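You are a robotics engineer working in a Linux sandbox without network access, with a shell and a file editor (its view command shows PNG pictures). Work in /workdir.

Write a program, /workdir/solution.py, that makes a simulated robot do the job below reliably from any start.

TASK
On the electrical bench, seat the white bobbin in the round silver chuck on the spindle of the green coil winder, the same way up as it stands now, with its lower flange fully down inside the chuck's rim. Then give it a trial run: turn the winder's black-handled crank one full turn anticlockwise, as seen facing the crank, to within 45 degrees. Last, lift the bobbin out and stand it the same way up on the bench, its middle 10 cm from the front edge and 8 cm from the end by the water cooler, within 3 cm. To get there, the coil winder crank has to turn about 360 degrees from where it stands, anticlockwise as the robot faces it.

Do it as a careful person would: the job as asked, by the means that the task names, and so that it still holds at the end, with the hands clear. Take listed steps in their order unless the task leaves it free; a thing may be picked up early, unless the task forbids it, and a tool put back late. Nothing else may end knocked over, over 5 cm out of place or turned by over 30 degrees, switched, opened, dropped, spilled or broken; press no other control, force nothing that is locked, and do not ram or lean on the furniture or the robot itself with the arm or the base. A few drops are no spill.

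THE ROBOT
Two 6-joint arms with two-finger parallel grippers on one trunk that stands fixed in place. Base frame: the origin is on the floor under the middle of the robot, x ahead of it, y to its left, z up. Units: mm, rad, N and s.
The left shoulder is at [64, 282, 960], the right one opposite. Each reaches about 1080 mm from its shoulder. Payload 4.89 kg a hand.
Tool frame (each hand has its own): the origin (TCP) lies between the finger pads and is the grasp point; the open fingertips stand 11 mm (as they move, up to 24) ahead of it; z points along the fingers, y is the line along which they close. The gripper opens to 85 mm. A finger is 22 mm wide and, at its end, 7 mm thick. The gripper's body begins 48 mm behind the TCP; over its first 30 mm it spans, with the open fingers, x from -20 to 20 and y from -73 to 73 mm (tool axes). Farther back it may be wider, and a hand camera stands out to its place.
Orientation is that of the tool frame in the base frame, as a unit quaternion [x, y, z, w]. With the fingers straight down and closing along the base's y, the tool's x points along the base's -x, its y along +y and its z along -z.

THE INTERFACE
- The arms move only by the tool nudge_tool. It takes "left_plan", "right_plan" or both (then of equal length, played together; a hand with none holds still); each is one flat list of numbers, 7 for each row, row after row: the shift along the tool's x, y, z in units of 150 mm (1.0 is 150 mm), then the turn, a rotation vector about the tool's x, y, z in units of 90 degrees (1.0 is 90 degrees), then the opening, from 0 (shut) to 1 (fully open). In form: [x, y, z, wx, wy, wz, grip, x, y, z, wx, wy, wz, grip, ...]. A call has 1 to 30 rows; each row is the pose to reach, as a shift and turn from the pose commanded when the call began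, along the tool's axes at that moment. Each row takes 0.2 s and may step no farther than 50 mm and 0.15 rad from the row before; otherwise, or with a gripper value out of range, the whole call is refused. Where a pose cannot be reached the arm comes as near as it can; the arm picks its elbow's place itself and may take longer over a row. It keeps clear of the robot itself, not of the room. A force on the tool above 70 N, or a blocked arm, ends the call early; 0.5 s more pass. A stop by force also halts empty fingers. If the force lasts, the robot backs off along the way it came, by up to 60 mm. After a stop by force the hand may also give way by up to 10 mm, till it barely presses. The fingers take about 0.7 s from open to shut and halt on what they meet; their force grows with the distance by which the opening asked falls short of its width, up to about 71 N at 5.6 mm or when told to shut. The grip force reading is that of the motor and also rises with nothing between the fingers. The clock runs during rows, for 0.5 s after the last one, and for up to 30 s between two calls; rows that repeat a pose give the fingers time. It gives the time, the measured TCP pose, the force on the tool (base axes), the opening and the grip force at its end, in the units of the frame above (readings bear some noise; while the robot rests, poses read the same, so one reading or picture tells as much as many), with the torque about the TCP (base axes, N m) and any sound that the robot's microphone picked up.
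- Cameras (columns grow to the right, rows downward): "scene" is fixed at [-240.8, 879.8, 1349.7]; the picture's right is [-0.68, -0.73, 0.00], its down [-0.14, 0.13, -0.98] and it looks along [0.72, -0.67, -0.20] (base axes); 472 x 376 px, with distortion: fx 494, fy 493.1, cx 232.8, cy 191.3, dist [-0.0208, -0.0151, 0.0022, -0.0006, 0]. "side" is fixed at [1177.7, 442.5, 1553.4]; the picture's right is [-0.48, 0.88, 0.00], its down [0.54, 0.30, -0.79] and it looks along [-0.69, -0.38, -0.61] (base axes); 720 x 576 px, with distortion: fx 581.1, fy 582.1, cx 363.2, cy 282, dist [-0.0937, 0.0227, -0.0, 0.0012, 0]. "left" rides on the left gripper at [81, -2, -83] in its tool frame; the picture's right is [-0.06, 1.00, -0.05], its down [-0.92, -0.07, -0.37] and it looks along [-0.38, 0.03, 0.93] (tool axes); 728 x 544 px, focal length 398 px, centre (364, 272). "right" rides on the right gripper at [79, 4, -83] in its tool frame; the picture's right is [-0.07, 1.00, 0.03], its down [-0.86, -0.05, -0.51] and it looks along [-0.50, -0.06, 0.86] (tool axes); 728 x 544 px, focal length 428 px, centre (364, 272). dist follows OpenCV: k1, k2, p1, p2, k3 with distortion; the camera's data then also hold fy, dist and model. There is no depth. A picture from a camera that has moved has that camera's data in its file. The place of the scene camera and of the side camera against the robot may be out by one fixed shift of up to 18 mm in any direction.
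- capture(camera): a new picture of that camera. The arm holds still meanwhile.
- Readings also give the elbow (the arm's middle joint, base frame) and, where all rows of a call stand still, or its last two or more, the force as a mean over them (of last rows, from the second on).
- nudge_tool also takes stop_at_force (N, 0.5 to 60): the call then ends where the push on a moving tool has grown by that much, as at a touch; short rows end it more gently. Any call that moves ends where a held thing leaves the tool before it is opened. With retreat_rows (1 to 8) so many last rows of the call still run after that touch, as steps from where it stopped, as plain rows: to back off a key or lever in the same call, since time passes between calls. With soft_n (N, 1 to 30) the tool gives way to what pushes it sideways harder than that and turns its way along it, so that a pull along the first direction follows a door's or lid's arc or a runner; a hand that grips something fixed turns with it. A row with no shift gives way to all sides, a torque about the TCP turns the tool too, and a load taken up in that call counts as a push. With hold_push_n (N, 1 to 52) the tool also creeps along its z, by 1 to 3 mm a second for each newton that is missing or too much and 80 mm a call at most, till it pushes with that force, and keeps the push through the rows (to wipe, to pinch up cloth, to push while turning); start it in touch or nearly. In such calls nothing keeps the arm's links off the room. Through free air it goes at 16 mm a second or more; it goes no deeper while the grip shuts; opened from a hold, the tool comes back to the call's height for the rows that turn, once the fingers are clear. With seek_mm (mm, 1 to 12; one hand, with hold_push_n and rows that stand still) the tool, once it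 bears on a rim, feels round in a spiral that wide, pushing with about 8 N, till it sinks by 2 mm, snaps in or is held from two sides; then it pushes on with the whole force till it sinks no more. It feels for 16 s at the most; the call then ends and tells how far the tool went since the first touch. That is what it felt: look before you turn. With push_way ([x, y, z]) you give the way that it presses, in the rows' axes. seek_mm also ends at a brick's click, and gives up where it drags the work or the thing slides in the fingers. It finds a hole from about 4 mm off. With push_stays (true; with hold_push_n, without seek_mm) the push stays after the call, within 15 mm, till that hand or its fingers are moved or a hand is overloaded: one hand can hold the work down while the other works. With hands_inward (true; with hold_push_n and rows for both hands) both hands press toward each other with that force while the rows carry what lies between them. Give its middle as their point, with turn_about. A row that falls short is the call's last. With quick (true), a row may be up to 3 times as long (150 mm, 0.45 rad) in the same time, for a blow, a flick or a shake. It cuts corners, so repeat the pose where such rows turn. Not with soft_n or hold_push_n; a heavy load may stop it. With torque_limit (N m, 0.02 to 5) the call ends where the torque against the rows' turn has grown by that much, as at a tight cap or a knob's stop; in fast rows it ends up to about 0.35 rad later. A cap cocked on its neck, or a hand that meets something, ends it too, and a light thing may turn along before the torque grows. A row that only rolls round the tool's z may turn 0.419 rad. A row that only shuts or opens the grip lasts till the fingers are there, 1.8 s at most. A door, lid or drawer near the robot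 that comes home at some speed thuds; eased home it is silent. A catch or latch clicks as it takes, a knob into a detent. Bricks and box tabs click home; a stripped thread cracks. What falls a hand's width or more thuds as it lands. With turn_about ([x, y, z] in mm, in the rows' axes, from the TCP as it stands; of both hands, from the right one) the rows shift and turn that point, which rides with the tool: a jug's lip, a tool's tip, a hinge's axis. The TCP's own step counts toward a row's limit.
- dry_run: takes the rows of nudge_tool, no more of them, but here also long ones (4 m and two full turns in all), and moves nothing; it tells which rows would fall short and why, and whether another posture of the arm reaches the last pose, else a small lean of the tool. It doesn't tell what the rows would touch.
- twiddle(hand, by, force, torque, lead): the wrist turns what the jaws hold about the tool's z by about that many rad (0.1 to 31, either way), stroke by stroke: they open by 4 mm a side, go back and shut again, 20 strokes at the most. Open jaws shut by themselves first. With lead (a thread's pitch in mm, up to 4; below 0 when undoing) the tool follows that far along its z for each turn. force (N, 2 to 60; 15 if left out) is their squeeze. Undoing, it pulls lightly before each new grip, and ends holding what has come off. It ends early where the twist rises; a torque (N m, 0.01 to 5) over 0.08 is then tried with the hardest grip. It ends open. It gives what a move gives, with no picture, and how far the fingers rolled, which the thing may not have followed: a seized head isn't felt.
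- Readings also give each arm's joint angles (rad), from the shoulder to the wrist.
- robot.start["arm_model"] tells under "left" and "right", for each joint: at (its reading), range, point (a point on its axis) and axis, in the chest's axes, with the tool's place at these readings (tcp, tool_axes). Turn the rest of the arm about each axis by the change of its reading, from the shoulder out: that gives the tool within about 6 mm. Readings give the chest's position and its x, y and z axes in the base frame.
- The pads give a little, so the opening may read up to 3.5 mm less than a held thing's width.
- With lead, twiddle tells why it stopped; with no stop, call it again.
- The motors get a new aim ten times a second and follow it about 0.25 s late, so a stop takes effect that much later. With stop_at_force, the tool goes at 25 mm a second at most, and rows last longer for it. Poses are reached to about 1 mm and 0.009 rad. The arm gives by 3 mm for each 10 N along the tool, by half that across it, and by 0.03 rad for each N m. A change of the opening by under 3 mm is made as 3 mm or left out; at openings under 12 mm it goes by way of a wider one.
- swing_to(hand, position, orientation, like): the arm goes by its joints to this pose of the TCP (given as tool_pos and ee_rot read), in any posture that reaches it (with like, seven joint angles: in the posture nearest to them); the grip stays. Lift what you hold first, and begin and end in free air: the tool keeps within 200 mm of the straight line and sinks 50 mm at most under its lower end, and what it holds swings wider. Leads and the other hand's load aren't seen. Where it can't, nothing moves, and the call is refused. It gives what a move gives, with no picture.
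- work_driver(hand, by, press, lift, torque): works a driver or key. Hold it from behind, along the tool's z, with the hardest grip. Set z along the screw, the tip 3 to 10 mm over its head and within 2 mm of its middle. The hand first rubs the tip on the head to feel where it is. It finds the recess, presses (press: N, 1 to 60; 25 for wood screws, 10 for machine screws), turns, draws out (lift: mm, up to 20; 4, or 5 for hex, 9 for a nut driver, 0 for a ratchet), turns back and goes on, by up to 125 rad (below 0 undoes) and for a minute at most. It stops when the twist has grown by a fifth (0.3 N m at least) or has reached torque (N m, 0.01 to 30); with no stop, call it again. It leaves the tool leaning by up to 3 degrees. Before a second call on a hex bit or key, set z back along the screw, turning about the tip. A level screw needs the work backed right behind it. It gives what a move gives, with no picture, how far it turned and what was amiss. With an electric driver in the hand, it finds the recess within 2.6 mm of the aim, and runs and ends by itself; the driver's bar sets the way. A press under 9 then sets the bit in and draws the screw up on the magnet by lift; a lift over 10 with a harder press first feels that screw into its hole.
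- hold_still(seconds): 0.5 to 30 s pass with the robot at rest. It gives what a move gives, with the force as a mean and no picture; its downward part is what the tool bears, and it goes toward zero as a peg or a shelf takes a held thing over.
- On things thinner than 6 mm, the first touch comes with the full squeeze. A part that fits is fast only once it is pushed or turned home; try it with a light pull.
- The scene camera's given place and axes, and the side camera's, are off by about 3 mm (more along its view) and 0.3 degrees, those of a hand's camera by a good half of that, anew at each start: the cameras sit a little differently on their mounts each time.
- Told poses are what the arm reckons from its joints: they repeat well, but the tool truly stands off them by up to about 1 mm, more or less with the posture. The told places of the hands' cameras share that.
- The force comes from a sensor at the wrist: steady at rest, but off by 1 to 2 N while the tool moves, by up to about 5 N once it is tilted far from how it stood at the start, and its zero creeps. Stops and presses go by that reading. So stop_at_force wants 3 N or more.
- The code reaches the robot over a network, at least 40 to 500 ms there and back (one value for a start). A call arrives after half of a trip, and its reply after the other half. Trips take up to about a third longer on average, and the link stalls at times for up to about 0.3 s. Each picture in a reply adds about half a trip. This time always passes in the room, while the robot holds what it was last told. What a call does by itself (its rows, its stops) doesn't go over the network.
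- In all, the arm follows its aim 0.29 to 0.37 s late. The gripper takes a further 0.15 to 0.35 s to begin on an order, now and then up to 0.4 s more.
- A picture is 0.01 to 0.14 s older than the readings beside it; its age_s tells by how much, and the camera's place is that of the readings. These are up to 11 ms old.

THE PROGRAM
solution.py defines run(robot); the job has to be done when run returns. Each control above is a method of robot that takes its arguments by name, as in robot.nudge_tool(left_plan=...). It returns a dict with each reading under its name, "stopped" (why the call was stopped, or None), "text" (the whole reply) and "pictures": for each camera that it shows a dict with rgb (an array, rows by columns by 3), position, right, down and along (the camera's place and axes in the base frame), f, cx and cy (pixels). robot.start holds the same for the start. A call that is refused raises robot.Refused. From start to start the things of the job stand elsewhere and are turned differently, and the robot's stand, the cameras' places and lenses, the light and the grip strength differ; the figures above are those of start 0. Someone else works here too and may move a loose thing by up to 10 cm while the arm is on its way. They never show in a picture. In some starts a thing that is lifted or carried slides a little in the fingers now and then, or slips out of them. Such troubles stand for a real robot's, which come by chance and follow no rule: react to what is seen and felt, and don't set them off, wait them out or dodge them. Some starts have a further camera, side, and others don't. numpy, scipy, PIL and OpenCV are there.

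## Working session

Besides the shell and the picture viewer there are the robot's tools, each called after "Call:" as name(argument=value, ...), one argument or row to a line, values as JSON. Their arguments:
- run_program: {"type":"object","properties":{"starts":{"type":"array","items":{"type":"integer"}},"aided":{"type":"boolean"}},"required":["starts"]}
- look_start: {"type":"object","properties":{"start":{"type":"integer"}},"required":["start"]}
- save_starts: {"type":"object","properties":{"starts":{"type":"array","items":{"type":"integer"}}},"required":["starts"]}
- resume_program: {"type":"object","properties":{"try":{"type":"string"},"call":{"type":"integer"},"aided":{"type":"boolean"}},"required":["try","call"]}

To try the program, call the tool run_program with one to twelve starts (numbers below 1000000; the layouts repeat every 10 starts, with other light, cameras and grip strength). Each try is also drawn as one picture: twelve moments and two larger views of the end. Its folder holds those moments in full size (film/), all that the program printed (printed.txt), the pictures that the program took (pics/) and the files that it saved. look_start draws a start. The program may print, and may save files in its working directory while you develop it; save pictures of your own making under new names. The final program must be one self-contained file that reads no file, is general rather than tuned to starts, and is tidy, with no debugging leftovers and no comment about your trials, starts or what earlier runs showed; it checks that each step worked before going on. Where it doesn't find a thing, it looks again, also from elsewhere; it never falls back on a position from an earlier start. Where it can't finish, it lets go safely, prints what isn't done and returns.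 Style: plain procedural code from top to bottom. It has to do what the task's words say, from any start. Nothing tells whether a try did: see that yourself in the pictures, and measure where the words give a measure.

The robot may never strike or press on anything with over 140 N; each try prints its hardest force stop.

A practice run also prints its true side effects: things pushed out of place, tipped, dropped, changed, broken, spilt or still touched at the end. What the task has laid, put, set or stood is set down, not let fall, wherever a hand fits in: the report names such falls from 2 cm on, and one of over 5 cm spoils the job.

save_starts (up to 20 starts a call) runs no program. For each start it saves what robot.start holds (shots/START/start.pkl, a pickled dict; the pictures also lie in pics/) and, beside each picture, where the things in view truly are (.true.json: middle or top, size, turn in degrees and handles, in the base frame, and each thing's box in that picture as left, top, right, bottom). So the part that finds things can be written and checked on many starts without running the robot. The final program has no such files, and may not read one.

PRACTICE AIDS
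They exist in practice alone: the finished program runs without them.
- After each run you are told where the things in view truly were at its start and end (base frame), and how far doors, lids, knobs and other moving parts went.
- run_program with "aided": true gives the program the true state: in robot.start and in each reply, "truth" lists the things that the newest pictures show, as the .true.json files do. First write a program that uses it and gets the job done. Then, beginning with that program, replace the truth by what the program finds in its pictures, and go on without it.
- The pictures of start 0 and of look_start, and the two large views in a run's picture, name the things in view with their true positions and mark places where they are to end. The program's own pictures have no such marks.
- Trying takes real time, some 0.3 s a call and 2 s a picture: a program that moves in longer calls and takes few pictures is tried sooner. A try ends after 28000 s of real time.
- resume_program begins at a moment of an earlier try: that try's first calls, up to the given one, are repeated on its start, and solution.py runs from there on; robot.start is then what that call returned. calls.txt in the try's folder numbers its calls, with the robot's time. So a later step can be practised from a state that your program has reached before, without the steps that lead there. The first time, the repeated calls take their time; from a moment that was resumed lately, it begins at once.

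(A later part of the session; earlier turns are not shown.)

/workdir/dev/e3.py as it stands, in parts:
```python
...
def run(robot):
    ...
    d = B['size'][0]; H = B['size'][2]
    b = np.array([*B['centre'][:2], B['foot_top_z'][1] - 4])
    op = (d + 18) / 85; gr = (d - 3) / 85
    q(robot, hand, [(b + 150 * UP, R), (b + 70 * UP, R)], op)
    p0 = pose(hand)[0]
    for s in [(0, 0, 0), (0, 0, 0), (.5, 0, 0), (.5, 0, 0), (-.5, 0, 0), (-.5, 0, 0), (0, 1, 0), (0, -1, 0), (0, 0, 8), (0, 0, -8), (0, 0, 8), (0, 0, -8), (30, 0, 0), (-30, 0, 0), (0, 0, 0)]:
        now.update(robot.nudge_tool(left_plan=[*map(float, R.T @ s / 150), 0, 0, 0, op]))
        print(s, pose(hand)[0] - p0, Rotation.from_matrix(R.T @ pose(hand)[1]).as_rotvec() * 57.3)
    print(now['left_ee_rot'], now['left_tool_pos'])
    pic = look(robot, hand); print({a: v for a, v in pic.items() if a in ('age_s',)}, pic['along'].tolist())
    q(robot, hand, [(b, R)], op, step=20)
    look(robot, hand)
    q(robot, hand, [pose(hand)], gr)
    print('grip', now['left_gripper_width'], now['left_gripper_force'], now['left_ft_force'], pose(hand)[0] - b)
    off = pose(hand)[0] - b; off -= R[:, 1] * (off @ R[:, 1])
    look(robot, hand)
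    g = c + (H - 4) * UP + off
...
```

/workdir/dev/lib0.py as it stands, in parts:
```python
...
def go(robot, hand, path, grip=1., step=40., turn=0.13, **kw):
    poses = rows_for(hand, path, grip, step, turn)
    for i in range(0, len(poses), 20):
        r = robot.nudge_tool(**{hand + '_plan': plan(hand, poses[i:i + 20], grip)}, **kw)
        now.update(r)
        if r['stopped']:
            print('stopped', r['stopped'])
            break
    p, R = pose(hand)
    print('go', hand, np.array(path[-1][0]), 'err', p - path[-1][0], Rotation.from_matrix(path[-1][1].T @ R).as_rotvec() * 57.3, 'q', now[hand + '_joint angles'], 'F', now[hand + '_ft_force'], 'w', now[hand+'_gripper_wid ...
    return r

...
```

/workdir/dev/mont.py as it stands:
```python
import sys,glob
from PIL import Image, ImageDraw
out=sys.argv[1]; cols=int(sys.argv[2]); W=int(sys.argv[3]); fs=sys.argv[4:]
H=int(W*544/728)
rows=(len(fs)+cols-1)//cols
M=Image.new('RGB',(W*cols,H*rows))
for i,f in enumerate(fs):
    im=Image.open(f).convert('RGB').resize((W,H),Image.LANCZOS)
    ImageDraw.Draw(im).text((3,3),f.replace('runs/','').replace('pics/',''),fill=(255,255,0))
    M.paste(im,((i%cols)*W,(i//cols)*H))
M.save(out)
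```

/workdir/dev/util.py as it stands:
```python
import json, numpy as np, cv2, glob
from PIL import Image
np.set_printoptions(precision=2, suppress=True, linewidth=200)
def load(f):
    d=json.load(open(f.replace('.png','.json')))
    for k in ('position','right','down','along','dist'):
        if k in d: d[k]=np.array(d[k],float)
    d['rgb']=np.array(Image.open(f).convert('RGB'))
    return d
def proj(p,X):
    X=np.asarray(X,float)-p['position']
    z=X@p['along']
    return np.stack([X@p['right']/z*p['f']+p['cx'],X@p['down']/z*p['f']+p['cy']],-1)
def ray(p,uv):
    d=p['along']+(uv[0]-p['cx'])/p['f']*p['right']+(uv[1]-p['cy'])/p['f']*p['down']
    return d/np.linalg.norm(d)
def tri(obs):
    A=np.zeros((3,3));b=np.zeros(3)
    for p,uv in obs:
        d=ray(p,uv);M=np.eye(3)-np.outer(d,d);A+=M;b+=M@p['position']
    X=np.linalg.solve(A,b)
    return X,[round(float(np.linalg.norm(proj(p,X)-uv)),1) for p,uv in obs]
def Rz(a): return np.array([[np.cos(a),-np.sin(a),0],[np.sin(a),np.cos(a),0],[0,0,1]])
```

```bash
cd /workdir && head -16 runs/006_start0/printed.txt; ls runs/006_start0/pics/*.png | grep -v /000_ | tr '\n' ' '; sed -n 18,32p runs/006_start0/calls.txt | cut -c1-400; python3 dev/mont.py pics/a.png 3 560 $(ls runs/006_start0/pics/*.png | grep -v /000_ | sed -n '1p;3p;4p;5p;6p;11p;15p;16p;17p')
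```

```text
(0, 0, 0) [-0.8  0.3  0.5] [ 0.08 -0.08 -0.18]
(0, 0, 0) [-0.8  0.3  0.5] [ 0.08 -0.08 -0.18]
(0.5, 0, 0) [-0.7  0.3  0.5] [ 0.08 -0.08 -0.18]
(0.5, 0, 0) [0.8 0.5 0.7] [ 0.08 -0.08 -0.18]
(-0.5, 0, 0) [0.7 0.5 0.8] [ 0.08 -0.08 -0.18]
(-0.5, 0, 0) [-0.7  0.3  0.6] [ 0.08 -0.08 -0.18]
(0, 1, 0) [-0.6  1.9  0.5] [ 0.08 -0.08 -0.18]
(0, -1, 0) [-0.7  0.2  0.8] [ 0.08 -0.08 -0.18]
(0, 0, 8) [-0.8  0.1  8.7] [ 0.08 -0.08 -0.18]
(0, 0, -8) [-0.9  0.4  0.5] [ 0.08 -0.08 -0.18]
(0, 0, 8) [-0.9  0.6  8.6] [ 0.08 -0.08 -0.18]
(0, 0, -8) [-1.1  0.3  0.4] [ 0.08 -0.08 -0.18]
(30, 0, 0) [29.8  0.4  0.2] [ 0.22 -0.   -0.23]
(-30, 0, 0) [-0.8  0.4  0.4] [ 0.08 -0.08 -0.18]
(0, 0, 0) [-0.8  0.6  0.4] [ 0.08 -0.08 -0.18]
[0.331, 0.94, -0.026, 0.071] [782.7, 302.6, 1017.9]
runs/006_start0/pics/021_left.png runs/006_start0/pics/024_left.png runs/006_start0/pics/026_left.png runs/006_start0/pics/028_left.png runs/006_start0/pics/031_left.png runs/006_start0/pics/034_left.png runs/006_start0/pics/039_left.png runs/006_start0/pics/044_left.png runs/006_start0/pics/049_left.png runs/006_start0/pics/054_left.png runs/006_start0/pics/059_left.png runs/006_start0/pics/063_left.png runs/006_start0/pics/068_left.png runs/006_start0/pics/073_left.png runs/006_start0/pics/077_left.png runs/006_start0/pics/086_left.png runs/006_start0/pics/093_left.png runs/006_start0/pics/099_left.png runs/006_start0/pics/105_left.png runs/006_start0/pics/112_left.png 18 20.9 s capture
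19 22.6 s nudge_tool
20 22.8 s capture
21 24.4 s nudge_tool
22 24.5 s capture
23 26.3 s nudge_tool
24 26.5 s capture
25 29.0 s nudge_tool
26 29.2 s capture
27 30.3 s nudge_tool
28 32.9 s nudge_tool
29 33.1 s capture
30 34.2 s nudge_tool
31 35.2 s nudge_tool
32 37.8 s nudge_tool
```

View /workdir/pics/a.png

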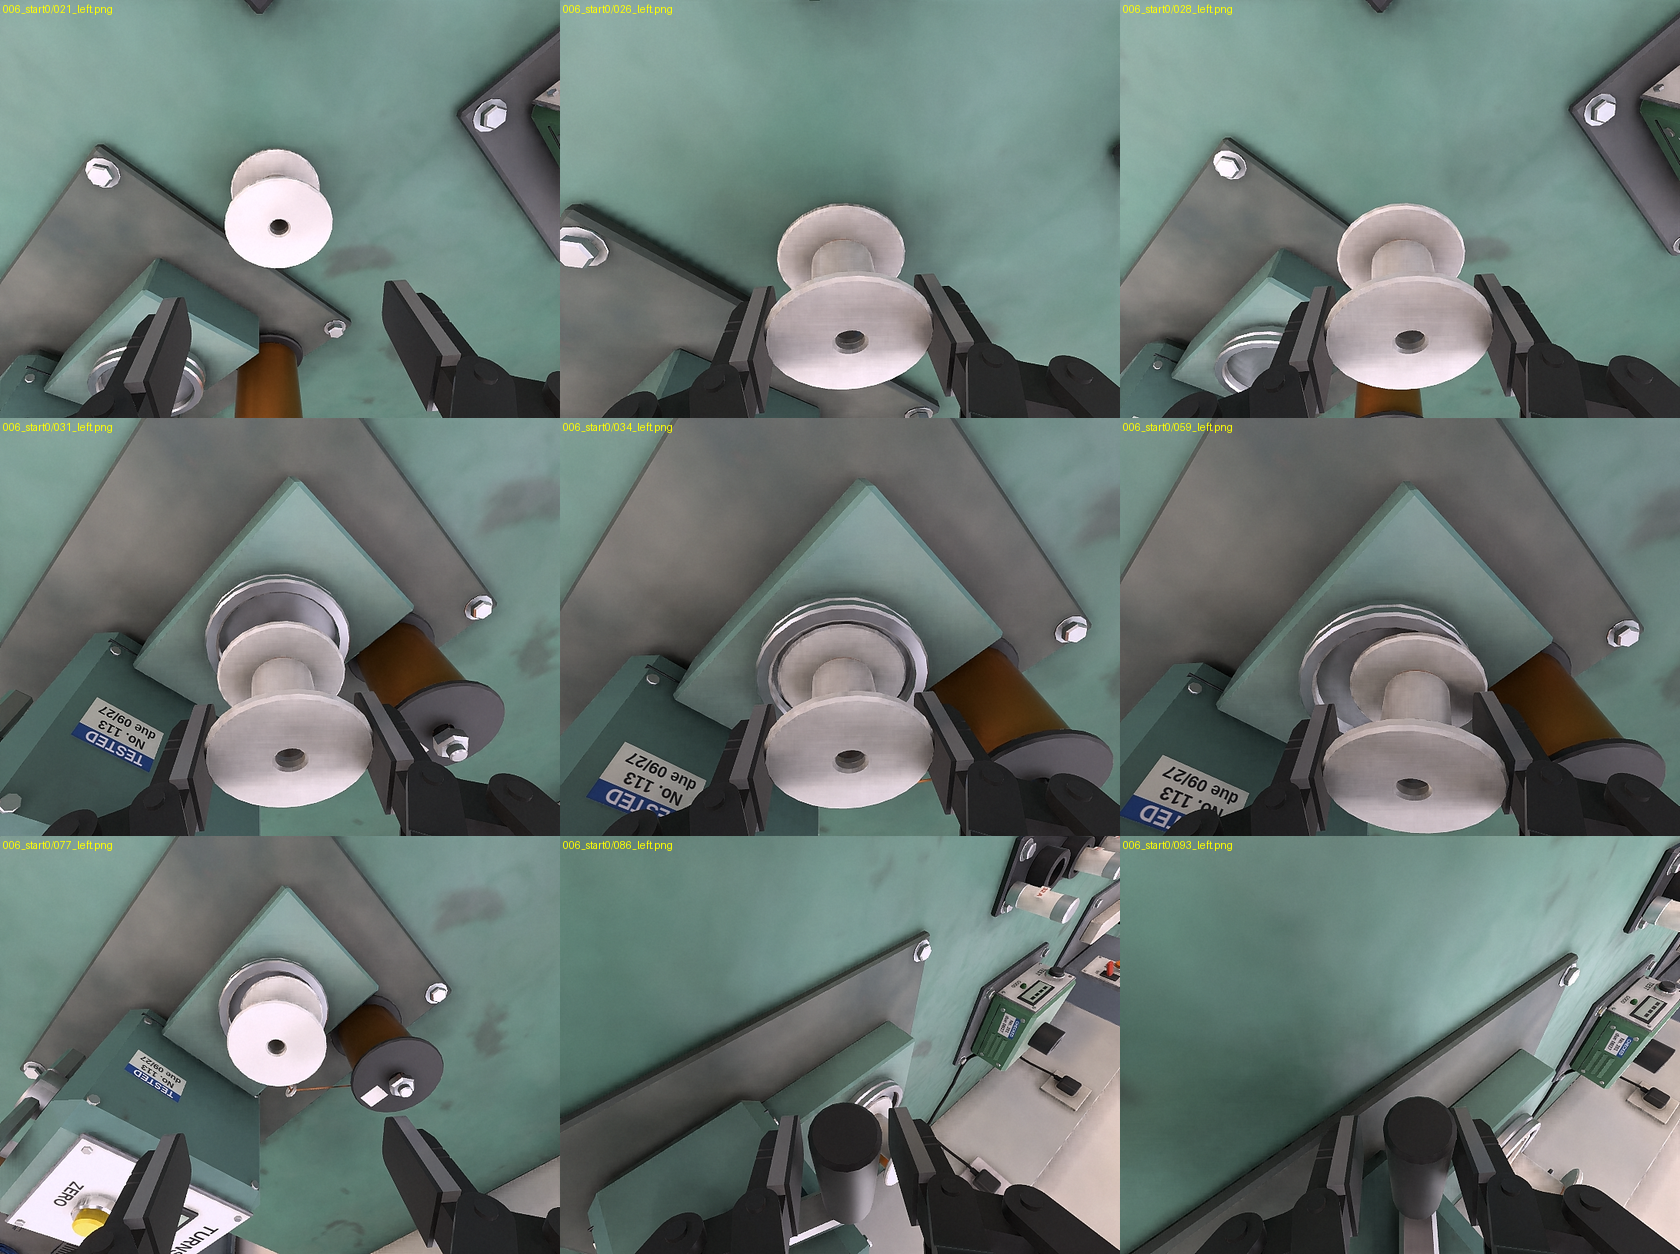

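```bash
cd /workdir/dev && python3 -c "
from util import *
p=load('../shots/0/pics/000_right.png');W=Rz(np.radians(4.2));o=np.array([748,18,907.])
for n,uv in [('cooler FL',(283,248)),('cooler FR',(195,256)),('col plate front',(316,258)),('col plate back',(327,322)),('wall',(350,322))]:
    d=ray(p,uv);X=p['position']-d*p['position'][2]/d[2];print(n,W.T@(X-o))
"
cat > p1_head.py <<'EOF'
"""Seat the bobbin in the winder's chuck, crank one turn, and stand the bobbin by the bench's corner.

Lengths are in mm and angles in rad. The winder's own frame has its origin on the bench under the
crank's pivot; its axes point to the back of the bench, to the left, and up.
"""
import cv2
import numpy as np
from scipy import ndimage, optimize, spatial
from scipy.spatial.transform import Rotation

HANDS = ("left", "right")
UP = np.array([0.0, 0.0, 1.0])
FULL_OPENING = 85.0
FROM_FRONT, FROM_END = 100.0, 80.0

# The winder's shape at scale 1. Its place, heading and scale are measured in the pictures.
BUTTON = np.array([53.5, 0.0, 151.0])
CHUCK = np.array([74.5, 128.0, 51.0])
RIM_HEIGHT, RIM_INSIDE, RIM_OUTSIDE = 6.0, 32.0, 37.5
PIVOT_HEIGHT, CRANK_RADIUS = 91.0, 58.5
HANDLE_ROOT, HANDLE_TIP, HANDLE_RADIUS = -14.0, -80.0, 11.8
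PLATE = np.array([[-41.0, -84.0, 0.0], [193.0, 235.0, 6.0]])
HOUSING = np.array([[4.0, -56.0, 0.0], [147.0, 56.0, 143.0]])
STEP = np.array([[29.0, 55.0, 0.0], [118.0, 196.0, 44.0]])
SPOOL = np.array([[138.0, 137.0, 0.0], [188.0, 187.0, 88.0]])
EYELET = np.array([[115.0, 94.0, 0.0], [125.0, 104.0, 82.0]])
HUB = np.array([[-14.0, -30.0, 60.0], [4.0, 30.0, 122.0]])
BOBBIN_RADIUS, BOBBIN_HEIGHT = 29.0, 45.0

# Generous bounds of the furniture round the winder: bench, drawers, wall, pillar and water cooler.
FURNITURE = np.array([[[-195, -195, -900], [520, 2700, 0]], [[-320, 60, -900], [0, 2700, -45]],
                      [[470, -3000, -900], [900, 3000, 2000]], [[150, -900, -900], [900, -250, 2000]]], float)

STROKE = 2 * np.pi / 5
GRIP_DEPTH = 4.0

state = {}


# ---------------------------------------------------------------- geometry

def unit(v):
    v = np.asarray(v, float)
    return v / np.maximum(np.linalg.norm(v, axis=-1, keepdims=True), 1e-9)


def turn(vector):
    return Rotation.from_rotvec(vector).as_matrix()


def turn_between(a, b):
    axis = np.cross(a, b)
    return turn(unit(axis) * np.arctan2(np.linalg.norm(axis), a @ b))


def fingers_down(heading, lean=0.0):
    """Tool axes with the fingers down, leaning ahead along the heading, and the camera behind."""
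    return turn(UP * heading) @ turn([0.0, -lean, 0.0]) @ np.diag([-1.0, 1.0, -1.0])


def to_base(winder, points):
    return winder["origin"] + winder["scale"] * np.asarray(points, float) @ turn(UP * winder["heading"]).T


def to_winder(winder, points):
    return (np.asarray(points, float) - winder["origin"]) @ turn(UP * winder["heading"]) / winder["scale"]


def on_handle(along, angle):
    """A point of the handle's axis in the winder's frame; the angle runs anticlockwise from the top."""
    return np.array([along, CRANK_RADIUS * np.sin(angle), PIVOT_HEIGHT + CRANK_RADIUS * np.cos(angle)])

EOF
cat > p2_arm.py <<'EOF'

# ---------------------------------------------------------------- reach and clearance

def tool_pose(hand):
    return np.array(state[hand + "_tool_pos"], float), Rotation.from_quat(state[hand + "_ee_rot"]).as_matrix()


def measure_arm(start, hand):
    """The lengths of the arm's links, and how its camera sits on the tool."""
    model = start["arm_model"][hand]
    point, across = np.array(model["point"]), np.array(model["axis"][1])
    links = np.diff(point[[1, 3, 4]], axis=0)
    upper, fore = np.linalg.norm(links - np.outer(links @ across, across), axis=1)
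    wrist_to_tcp = np.array(model["tcp"]) - point[5]
    position, axes = tool_pose(hand)
    camera = start["pictures"][hand]
    return {"base": point[0] + start["chest position"], "offset": (point[5] - point[0]) @ across,
            "upper": upper, "fore": fore,
            "wrist": abs(wrist_to_tcp @ model["axis"][5]), "tool": abs(wrist_to_tcp @ model["axis"][6]),
            "eye": axes.T @ (camera["position"] - position),
            "gaze": axes.T @ unit(camera["along"] - 0.18 * np.asarray(camera["down"]))}


def arm_balls(hand, pose):
    """Balls (x, y, z, radius) round the arm's links at this tool pose, and the reach that is left."""
    arm, (position, axes) = state["arms"][hand], pose
    centre = position - arm["tool"] * axes[:, 2]
    out = centre - arm["base"]
    heading = np.arctan2(out[1], out[0]) - np.arcsin(np.clip(arm["offset"] / np.hypot(*out[:2]), -1, 1))
    across = np.array([-np.sin(heading), np.cos(heading), 0.0])
    ahead = unit(np.cross(axes[:, 2], across))
    wrist = centre - arm["wrist"] * ahead
    forearm_end = wrist - arm["offset"] * across
    span = forearm_end - arm["base"]
    length = np.linalg.norm(span)
    along = (length ** 2 + arm["upper"] ** 2 - arm["fore"] ** 2) / (2 * length)
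    rise = np.sqrt(max(arm["upper"] ** 2 - along ** 2, 0.0))
    elbow = arm["base"] + along * unit(span) + rise * np.cross(unit(span), across)
    spare = min(arm["upper"] + arm["fore"] - length, length - 250, np.hypot(*out[:2]) - 220,
                500 * (0.88 - abs(axes[:, 2] @ across)), 500 * (0.85 - axes[:, 0] @ ahead))
    centres = np.vstack([centre, wrist, np.linspace(forearm_end, elbow, 6)])
    return np.column_stack([centres, np.full(len(centres), 68.0)]), spare


def hand_balls(hand, pose, opening):
    """Balls (x, y, z, radius) round the gripper; the last one is the camera."""
    half = opening / 2
    tip = np.sqrt(57.2 ** 2 - (half - 4.9) ** 2) - 32
    finger = [(7, half + 3.5, tip - back, 4.5) for back in (4, 12, 20, 28, 35)]
    finger += [(0, half + 3.5, tip - 4, 4.5), (3, half + 8, tip - 22, 8), (8, half + 10, tip - 43, 11),
               (6, half + 22, tip - 51, 9), (5, half / 2 + 42, -64, 10), (5, 60, -80, 11),
               (10, half / 2 + 10, -58, 11), (0, 20, -88, 28)]
    balls = [(a * x, b * y, z, r) for x, y, z, r in finger for a in (-1, 1) for b in (-1, 1)]
    balls += [(0, 0, -115, 42), (0, 0, -150, 45), (0, 0, -195, 48)]
    balls = np.array(balls + [(*(state["arms"][hand]["eye"] + [6, 0, -13]), 31)], float)
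    return np.column_stack([pose[0] + balls[:, :3] @ pose[1].T, balls[:, 3]])


def room_gap(balls, with_crank=True):
    """How far these balls stay from the winder and the furniture."""
    winder = state["winder"]
    boxes = [PLATE + [[0, 0, 0], [0, 0, 5]], HOUSING, STEP, SPOOL, EYELET, HUB, *FURNITURE,
             [BUTTON - 10, BUTTON + 10]]
    if with_crank:
        boxes.append([on_handle(HANDLE_TIP, winder["crank"]) - [0, 12, 12], on_handle(0, winder["crank"]) + 12])
    boxes = np.array(boxes)
    local = to_winder(winder, balls[:, :3])[:, None]
    outside = np.maximum(np.maximum(boxes[:, 0] - local, local - boxes[:, 1]), 0)
    return (np.linalg.norm(outside, axis=2).min(axis=1) * winder["scale"] - balls[:, 3]).min()


def clutter_gap(balls):
    """How far these balls stay from whatever else was seen standing on the bench."""
    winder = state["winder"]
    beside = state["clutter"].query(balls[:, :2])[0]
    above = np.maximum(balls[:, 2] - winder["origin"][2] - 75 * winder["scale"], 0)
    return (np.hypot(beside, above) - balls[:, 3]).min()


def pose_cost(hand, poses, opening, with_crank=True):
    """Near 0 for roomy poses within easy reach; infinite if one is blocked or out of reach."""
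    cost = 0.0
    for pose in poses:
        links, spare = arm_balls(hand, pose)
        if spare < 8:
            return np.inf
        balls = np.vstack([links, hand_balls(hand, pose, opening)])
        gap = room_gap(balls, with_crank)
        if gap < 2:
            return np.inf
        cost = max(cost, 25 / spare + 12 / min(gap, 25) + max(15 - clutter_gap(balls), 0) / 5)
    return cost


# ---------------------------------------------------------------- moving

def steps_along(start, path, stride=40.0, twist=0.12):
    steps = []
    position, axes = start
    for goal, goal_axes in path:
        spin = Rotation.from_matrix(axes.T @ goal_axes).as_rotvec()
        count = int(max(np.linalg.norm(goal - position) / stride, np.linalg.norm(spin) / twist)) + 1
        steps += [(position + (goal - position) * k / count, axes @ turn(spin * k / count))
                  for k in range(1, count + 1)]
        position, axes = goal, goal_axes
    return steps


def move(robot, hand, path, stride=40.0, **limits):
    """Moves the tool through these poses in straight lines. Returns why it stopped early, or None."""
    steps = steps_along(tool_pose(hand), path, stride)
    for first in range(0, len(steps), 24):
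        position, axes = tool_pose(hand)
        rows = [[*(axes.T @ (p - position) / 150), *(Rotation.from_matrix(axes.T @ a).as_rotvec() / (np.pi / 2)),
                 state["opening"][hand] / FULL_OPENING] for p, a in steps[first:first + 24]]
        state.update(robot.nudge_tool(**{hand + "_plan": np.ravel(rows + rows[-1:] * 2).tolist()}, **limits))
        if state["stopped"]:
            return state["stopped"]
    return None


def set_opening(robot, hand, opening):
    state["opening"][hand] = float(np.clip(opening, 0, FULL_OPENING))
    state.update(robot.nudge_tool(**{hand + "_plan": ([0.0] * 6 + [state["opening"][hand] / FULL_OPENING]) * 5}))


def travel(robot, hand, goal):
    """Takes the empty hand to a pose through free air, over the winder if the straight way is tight."""
    start = tool_pose(hand)
    best, best_gap = None, -np.inf
    for height in (0, 230, 290, 360):
        level = state["winder"]["origin"][2] + height
        path = [(p + UP * (level - p[2]), axes) for p, axes in (start, goal) if p[2] < level] + [goal]
        gaps = []
        for pose in [start] + steps_along(start, path, 25.0):
            links, spare = arm_balls(hand, pose)
            balls = np.vstack([links, hand_balls(hand, pose, state["opening"][hand])])
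            gaps.append(min(room_gap(balls), clutter_gap(balls) + 10, 4 * spare, 30))
        if min(gaps) > best_gap + 3:
            best, best_gap = path, min(gaps)
    stopped = move(robot, hand, best)
    if stopped or np.linalg.norm(tool_pose(hand)[0] - goal[0]) > 15:
        raise RuntimeError(f"the {hand} hand did not get where it was sent ({stopped or 'out of reach'})")


def rest_pose(hand):
    side = 1 if hand == "left" else -1
    height = max(state["winder"]["origin"][2] + 380, 1200)
    return np.array([380.0, side * 370.0, height]), fingers_down(0.0)


def take_turn(robot, hand):
    """Makes room for this hand by sending the other one to rest."""
    other = HANDS[1 - HANDS.index(hand)]
    if np.linalg.norm(tool_pose(other)[0] - rest_pose(other)[0]) > 20:
        travel(robot, other, rest_pose(other))


def gazing_pose(hand, eye, target):
    """The tool pose that puts the camera at the eye and shows the target clear of the fingers."""
    arm, way = state["arms"][hand], unit(target - eye)
    axes = fingers_down(np.arctan2(way[1], way[0]))
    axes = turn_between(axes @ arm["gaze"], way) @ axes
    return eye - axes @ arm["eye"], axes


def backed_off(pose, distance, aside=0.0):
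    position, axes = pose
    return position + distance * unit(UP - axes[:, 2]) + aside * axes[:, 1], axes


def viewing_poses(grip):
    return [backed_off(grip, 95, 35), backed_off(grip, 95, -25), backed_off(grip, 60)]


def plan_carry(source, target, radius):
    """The hand, and its axes at either end, for carrying the bobbin upright between two grip points."""
    headings = state["winder"]["heading"] + np.radians(np.arange(-120, 121, 12))
    best, best_cost = None, np.inf
    for hand in HANDS:
        for lean in np.radians([6, 14, 22, 30, 38]):
            costs = []
            for point in (source, target):
                grips = [(point, fingers_down(heading, lean)) for heading in headings]
                out = point - state["arms"][hand]["base"]
                costs.append([pose_cost(hand, [grip, backed_off(grip, 30), *viewing_poses(grip)], 2 * radius + 18)
                              for grip in grips] + 0.2 * (headings - np.arctan2(out[1], out[0])) ** 2)
            total = np.add.outer(*costs) + 0.2 * np.abs(np.subtract.outer(headings, headings)) + 3 * lean ** 2
            i, j = np.unravel_index(np.argmin(total), total.shape)
            if total[i, j] < best_cost:
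                best, best_cost = (hand, fingers_down(headings[i], lean), fingers_down(headings[j], lean)), total[i, j]
    if best is None:
        raise RuntimeError("no hand can reach both the bobbin and the place where it has to go")
    return best


def crank_pose(angle, roll, lean, back=0.0):
    """The tool on the handle at this crank angle, rolled about the crank's axis and drawn back."""
    winder = state["winder"]
    shaft = turn(UP * winder["heading"]) @ [-1.0, 0.0, 0.0]
    axes = turn(shaft * roll) @ fingers_down(winder["heading"], lean)
    return to_base(winder, on_handle(-60.0, angle)) - (9 + back) * axes[:, 2], axes


def crank_strokes(first, last):
    """Splits the turn into strokes (from, to, angle at which the hand is upright).

    The hand is upright where the handle passes closest to the bench."""
    cuts = [k * STROKE for k in range(-5, 12) if first + 0.12 < k * STROKE < last - 0.12]
    ends = [first, *cuts, last]
    return [(a, b, (np.floor((a + b) / 2 / STROKE) + 0.5) * STROKE) for a, b in zip(ends, ends[1:])]


def plan_crank(strokes, at_work):
    """The hand and its lean for these strokes; the hand already at work is preferred."""
    options = []
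    for hand in HANDS:
        for lean in np.radians([20, 26, 32, 38]):
            poses = [crank_pose(angle, angle - upright, lean)
                     for first, last, upright in strokes for angle in np.linspace(first, last, 3)]
            options.append((pose_cost(hand, poses, 34.0, with_crank=False) + 0.4 * (hand != at_work), hand, lean))
    cost, hand, lean = min(options)
    if not np.isfinite(cost):
        raise RuntimeError("no hand can follow the crank all the way round")
    return hand, lean

EOF
cat > tplan.py <<'EOF'
import pickle, json, time
exec(open('p1_head.py').read()); exec(open('p2_arm.py').read())
np.set_printoptions(precision=1, suppress=True, linewidth=200)
for i in range(10):
    s=pickle.load(open(f'../shots/{i}/start.pkl','rb'))
    t={x['name']:x for x in json.load(open(f'../shots/{i}/pics/000_left.true.json'))['things']}
    b=t['coil bobbin'];c=t['coil winder chuck'];k=t['coil winder crank']
    state.update(s); state['arms']={h:measure_arm(s,h) for h in HANDS}
    sc=np.linalg.norm((np.array(c['top'])-k['pivot'])[:2])/np.linalg.norm(CHUCK[:2])
    w=state['winder']=dict(origin=np.array([*k['pivot'][:2],b['foot_top_z'][0]]),heading=np.radians(c['yaw']+90),scale=sc,crank=0.)
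    state['clutter']=spatial.cKDTree([[5000,0]])
    H=b['size'][2];r=b['size'][0]/2
    src=np.array([*b['centre'][:2],b['foot_top_z'][1]-4]);ch=np.array(c['top'])+UP*(H-4);goal=to_base(w,[-186+100/sc,-187+80/sc,0])+UP*(H-4)
    t0=time.time()
    out=[]
    for a,z in((src,ch),(ch,goal)):
        hand,A,B=plan_carry(a,z,r)
        d=lambda A:round(np.degrees(np.arctan2(A[1,1],A[0,1])-np.pi/2-w['heading']))
        g=lambda p,A:(round(room_gap(hand_balls(hand,(p,A),2*r+18))),round(arm_balls(hand,(p,A))[1]))
        out.append((hand,round(np.degrees(np.arccos(-A[2,2]))),d(A),d(B),g(a,A),g(z,B)))
    st=crank_strokes(0,2*np.pi)
    hand,lean=plan_crank(st,out[0][0])
    P=[crank_pose(a,a-u,lean) for f,l,u in st for a in np.linspace(f,l,5)]
    print(i,round(sc,3),out,hand,round(np.degrees(lean)),round(min(room_gap(hand_balls(hand,p,34),False) for p in P)),round(min(room_gap(arm_balls(hand,p)[0],False) for p in P)),round(min(arm_balls(hand,p)[1] for p in P)),[round(room_gap(np.vstack([arm_balls(h,rest_pose(h))[0],hand_balls(h,rest_pose(h),85)]))) for h in HANDS],round(time.time()-t0,1))
EOF
python3 tplan.py
```

```text
cooler FL [ 230.7  -552.75 -907.  ]
cooler FR [ 221.39 -867.41 -907.  ]
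col plate front [ 283.86 -447.5  -907.  ]
col plate back [ 561.88 -461.   -907.  ]
wall [ 572.68 -373.96 -907.  ]
0 1.003 [('left', 14, -48, -48, (19, 207), (22, 131)), ('left', 14, -48, -60, (22, 131), (17, 154))] left 26 10 94 83 [393, 430] 0.5
1 0.893 [('left', 14, 0, -48, (18, 238), (17, 90)), ('left', 14, -48, 24, (17, 90), (18, 261))] left 38 8 87 60 [449, -22] 0.6
2 0.979 [('left', 14, -12, -48, (22, 264), (21, 91)), ('left', 14, -48, -60, (21, 91), (15, 110))] left 32 10 76 69 [410, 424] 0.6
3 0.87 [('left', 22, -48, -48, (15, 257), (14, 54)), ('left', 30, -36, 12, (15, 86), (15, 47))] left 38 7 59 24 [477, 550] 0.5
4 0.907 [('left', 6, -36, -48, (18, 277), (16, 100)), ('left', 6, -48, 24, (16, 100), (18, 103))] left 38 8 61 62 [424, 447] 0.6
5 0.984 [('left', 22, -36, -36, (23, 258), (18, 87)), ('left', 30, -36, 0, (21, 118), (23, 87))] left 38 11 59 39 [417, 369] 0.6
6 0.9 [('left', 14, -48, -48, (17, 281), (19, 92)), ('left', 22, -48, 12, (18, 123), (18, 86))] left 38 8 57 59 [419, 431] 0.6
7 0.909 [('left', 6, -84, -48, (22, 243), (15, 129)), ('left', 6, -48, 24, (15, 129), (21, 129))] left 32 7 75 77 [399, 444] 0.5
8 0.983 [('left', 14, -36, -36, (24, 223), (15, 81)), ('left', 22, -36, 0, (18, 115), (24, 108))] left 32 10 76 57 [412, 407] 0.6
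9 0.971 [('left', 22, -36, -36, (22, 238), (18, 62)), ('right', 22, -24, 12, (10, 88), (21, 197))] left 38 10 59 21 [426, 381] 0.6
```

```bash
cd /workdir/dev && sed -i 's/\[\[150, -900, -900\], \[900, -250, 2000\]\]/[[190, -950, -900], [900, -410, 2000]]/' p1_head.py && cat > e4.py <<'EOF'

import pickle
LOG = []
def look(robot, hand, tag=''):
    r = robot.capture(camera=hand)
    pic = dict(r["pictures"][hand])
    pic["balls"] = hand_balls(hand, tool_pose(hand), state[hand + "_gripper_width"])[:-1]
    t = r['truth']; t = t['things'] if isinstance(t, dict) else t
    LOG.append(dict(pic, tag=tag, hand=hand, pose=tool_pose(hand), width=state[hand + "_gripper_width"], truth={x['name']: x for x in t}))
    return pic

def run(robot):
    try: run2(robot)
    finally: pickle.dump(LOG, open('log.pkl', 'wb'))

def run2(robot):
    s = robot.start
    state.update(s); state['arms'] = {h: measure_arm(s, h) for h in HANDS}; state['opening'] = {h: 85. for h in HANDS}
    t = s['truth']; t = t['things'] if isinstance(t, dict) else t; t = {x['name']: x for x in t}
    b=t['coil bobbin'];c=t['coil winder chuck'];k=t['coil winder crank']
    sc=np.linalg.norm((np.array(c['top'])-k['pivot'])[:2])/np.linalg.norm(CHUCK[:2])
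    w=state['winder']=dict(origin=np.array([*k['pivot'][:2],b['foot_top_z'][0]]),heading=np.radians(c['yaw']+90),scale=sc,crank=0.)
    state['clutter']=spatial.cKDTree([[5000,0]]+[x['centre'][:2] for x in (s['truth']['things'] if isinstance(s['truth'],dict) else s['truth']) if 'fuse' in x['name']])
    mid = (tool_pose('left')[0] + tool_pose('right')[0]) / 2
    for hand, sg in (('left', 1), ('right', -1)):
        move(robot, hand, [gazing_pose(hand, np.array([400., mid[1] + sg * 220, mid[2] + 190]), np.array([720., mid[1], mid[2] - 280]))])
    for hand in HANDS: look(robot, hand, 'survey')
    H=b['size'][2];r=b['size'][0]/2
    src=np.array([*b['centre'][:2],b['foot_top_z'][1]-4]);ch=np.array(c['top'])+UP*(H-4);goal=to_base(w,[-186+100/sc,-187+80/sc,0])+UP*(H-4)
    def carry(a, z, first):
        hand, A, B = plan_carry(a, z, r)
        take_turn(robot, hand)
        state['opening'][hand] = 2 * r + 18
        if first:
            for p in viewing_poses((z, B)):
                travel(robot, hand, p); look(robot, hand, 'chuck')
        for p in viewing_poses((a, A)):
            travel(robot, hand, p); look(robot, hand, 'bobbin' if first else 'seated')
        tb = LOG[-1]['truth']['coil bobbin']
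        if np.linalg.norm(a[:2] - tb['centre'][:2]) > 3:
            print('moved', a, tb['centre']); a = np.array([*tb['centre'][:2], a[2]])
            travel(robot, hand, backed_off((a, A), 60)); look(robot, hand, 'bobbin')
        move(robot, hand, [(a, A)], 15)
        look(robot, hand, 'open')
        for d in (3, 6, 2 * r):
            set_opening(robot, hand, 2 * r - d); print(state[hand + '_gripper_width'], state[hand + '_gripper_force'], end='; ')
        look(robot, hand, 'held')
        top = ch[2] + 25
        print(move(robot, hand, [(a + UP * (top - a[2]), A)], 15), end=' ')
        if not first:
            via = [to_base(w, [-110, 110, 0]), to_base(w, [-170, 0, 0]), to_base(w, [-140, -100, 0])]
            print(move(robot, hand, [(v + UP * (top - v[2]), X) for v, X in zip(via, (A, B, B))], 25), end=' ')
        print(move(robot, hand, [(z + UP * (top - z[2]), B)], 25), end=' ')
        look(robot, hand, 'held')
        move(robot, hand, [(z + UP * 10, B)], 15)
        look(robot, hand, 'held')
        print(move(robot, hand, [(z - UP * 5, B)], 2, stop_at_force=5) is not None, np.round(tool_pose(hand)[0] - z, 1), state[hand + '_ft_force'])
        look(robot, hand, 'held')
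        set_opening(robot, hand, 2 * r + 18)
        move(robot, hand, [backed_off((z, B), 60)], 15)
        look(robot, hand, 'seated' if first else 'stood')
        return hand
    hand = carry(src, ch, True)
    st = crank_strokes(0, 2 * np.pi)
    hand, lean = plan_crank(st, hand)
    take_turn(robot, hand)
    state['opening'][hand] = 85.
    for roll in (0.35, -0.6):
        travel(robot, hand, crank_pose(0, roll, lean + 0.2, 90)); look(robot, hand, 'crank')
    state['opening'][hand] = 40.
    travel(robot, hand, crank_pose(0, -STROKE / 2, lean, 50))
    move(robot, hand, [crank_pose(0, -STROKE / 2, lean)], 15)
    F = []
    for f, l, u in st:
        if f > 0: move(robot, hand, [crank_pose(f, x, lean) for x in np.linspace(STROKE / 2, -STROKE / 2, 12)[1:]])
        F.append(np.linalg.norm(state[hand + '_ft_force']))
        set_opening(robot, hand, 0)
        wd = state[hand + '_gripper_width']
        move(robot, hand, [crank_pose(a, a - u, lean) for a in np.linspace(f, l, 13)[1:]])
        F.append(np.linalg.norm(state[hand + '_ft_force']))
        set_opening(robot, hand, wd + 12)
    print(wd, np.round(F))
    move(robot, hand, [crank_pose(0, STROKE / 2, lean, 60)], 20)
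    carry(ch, goal, False)
EOF
cat p1_head.py p2_arm.py e4.py > ../solution.py
```

```text
(no output)
```

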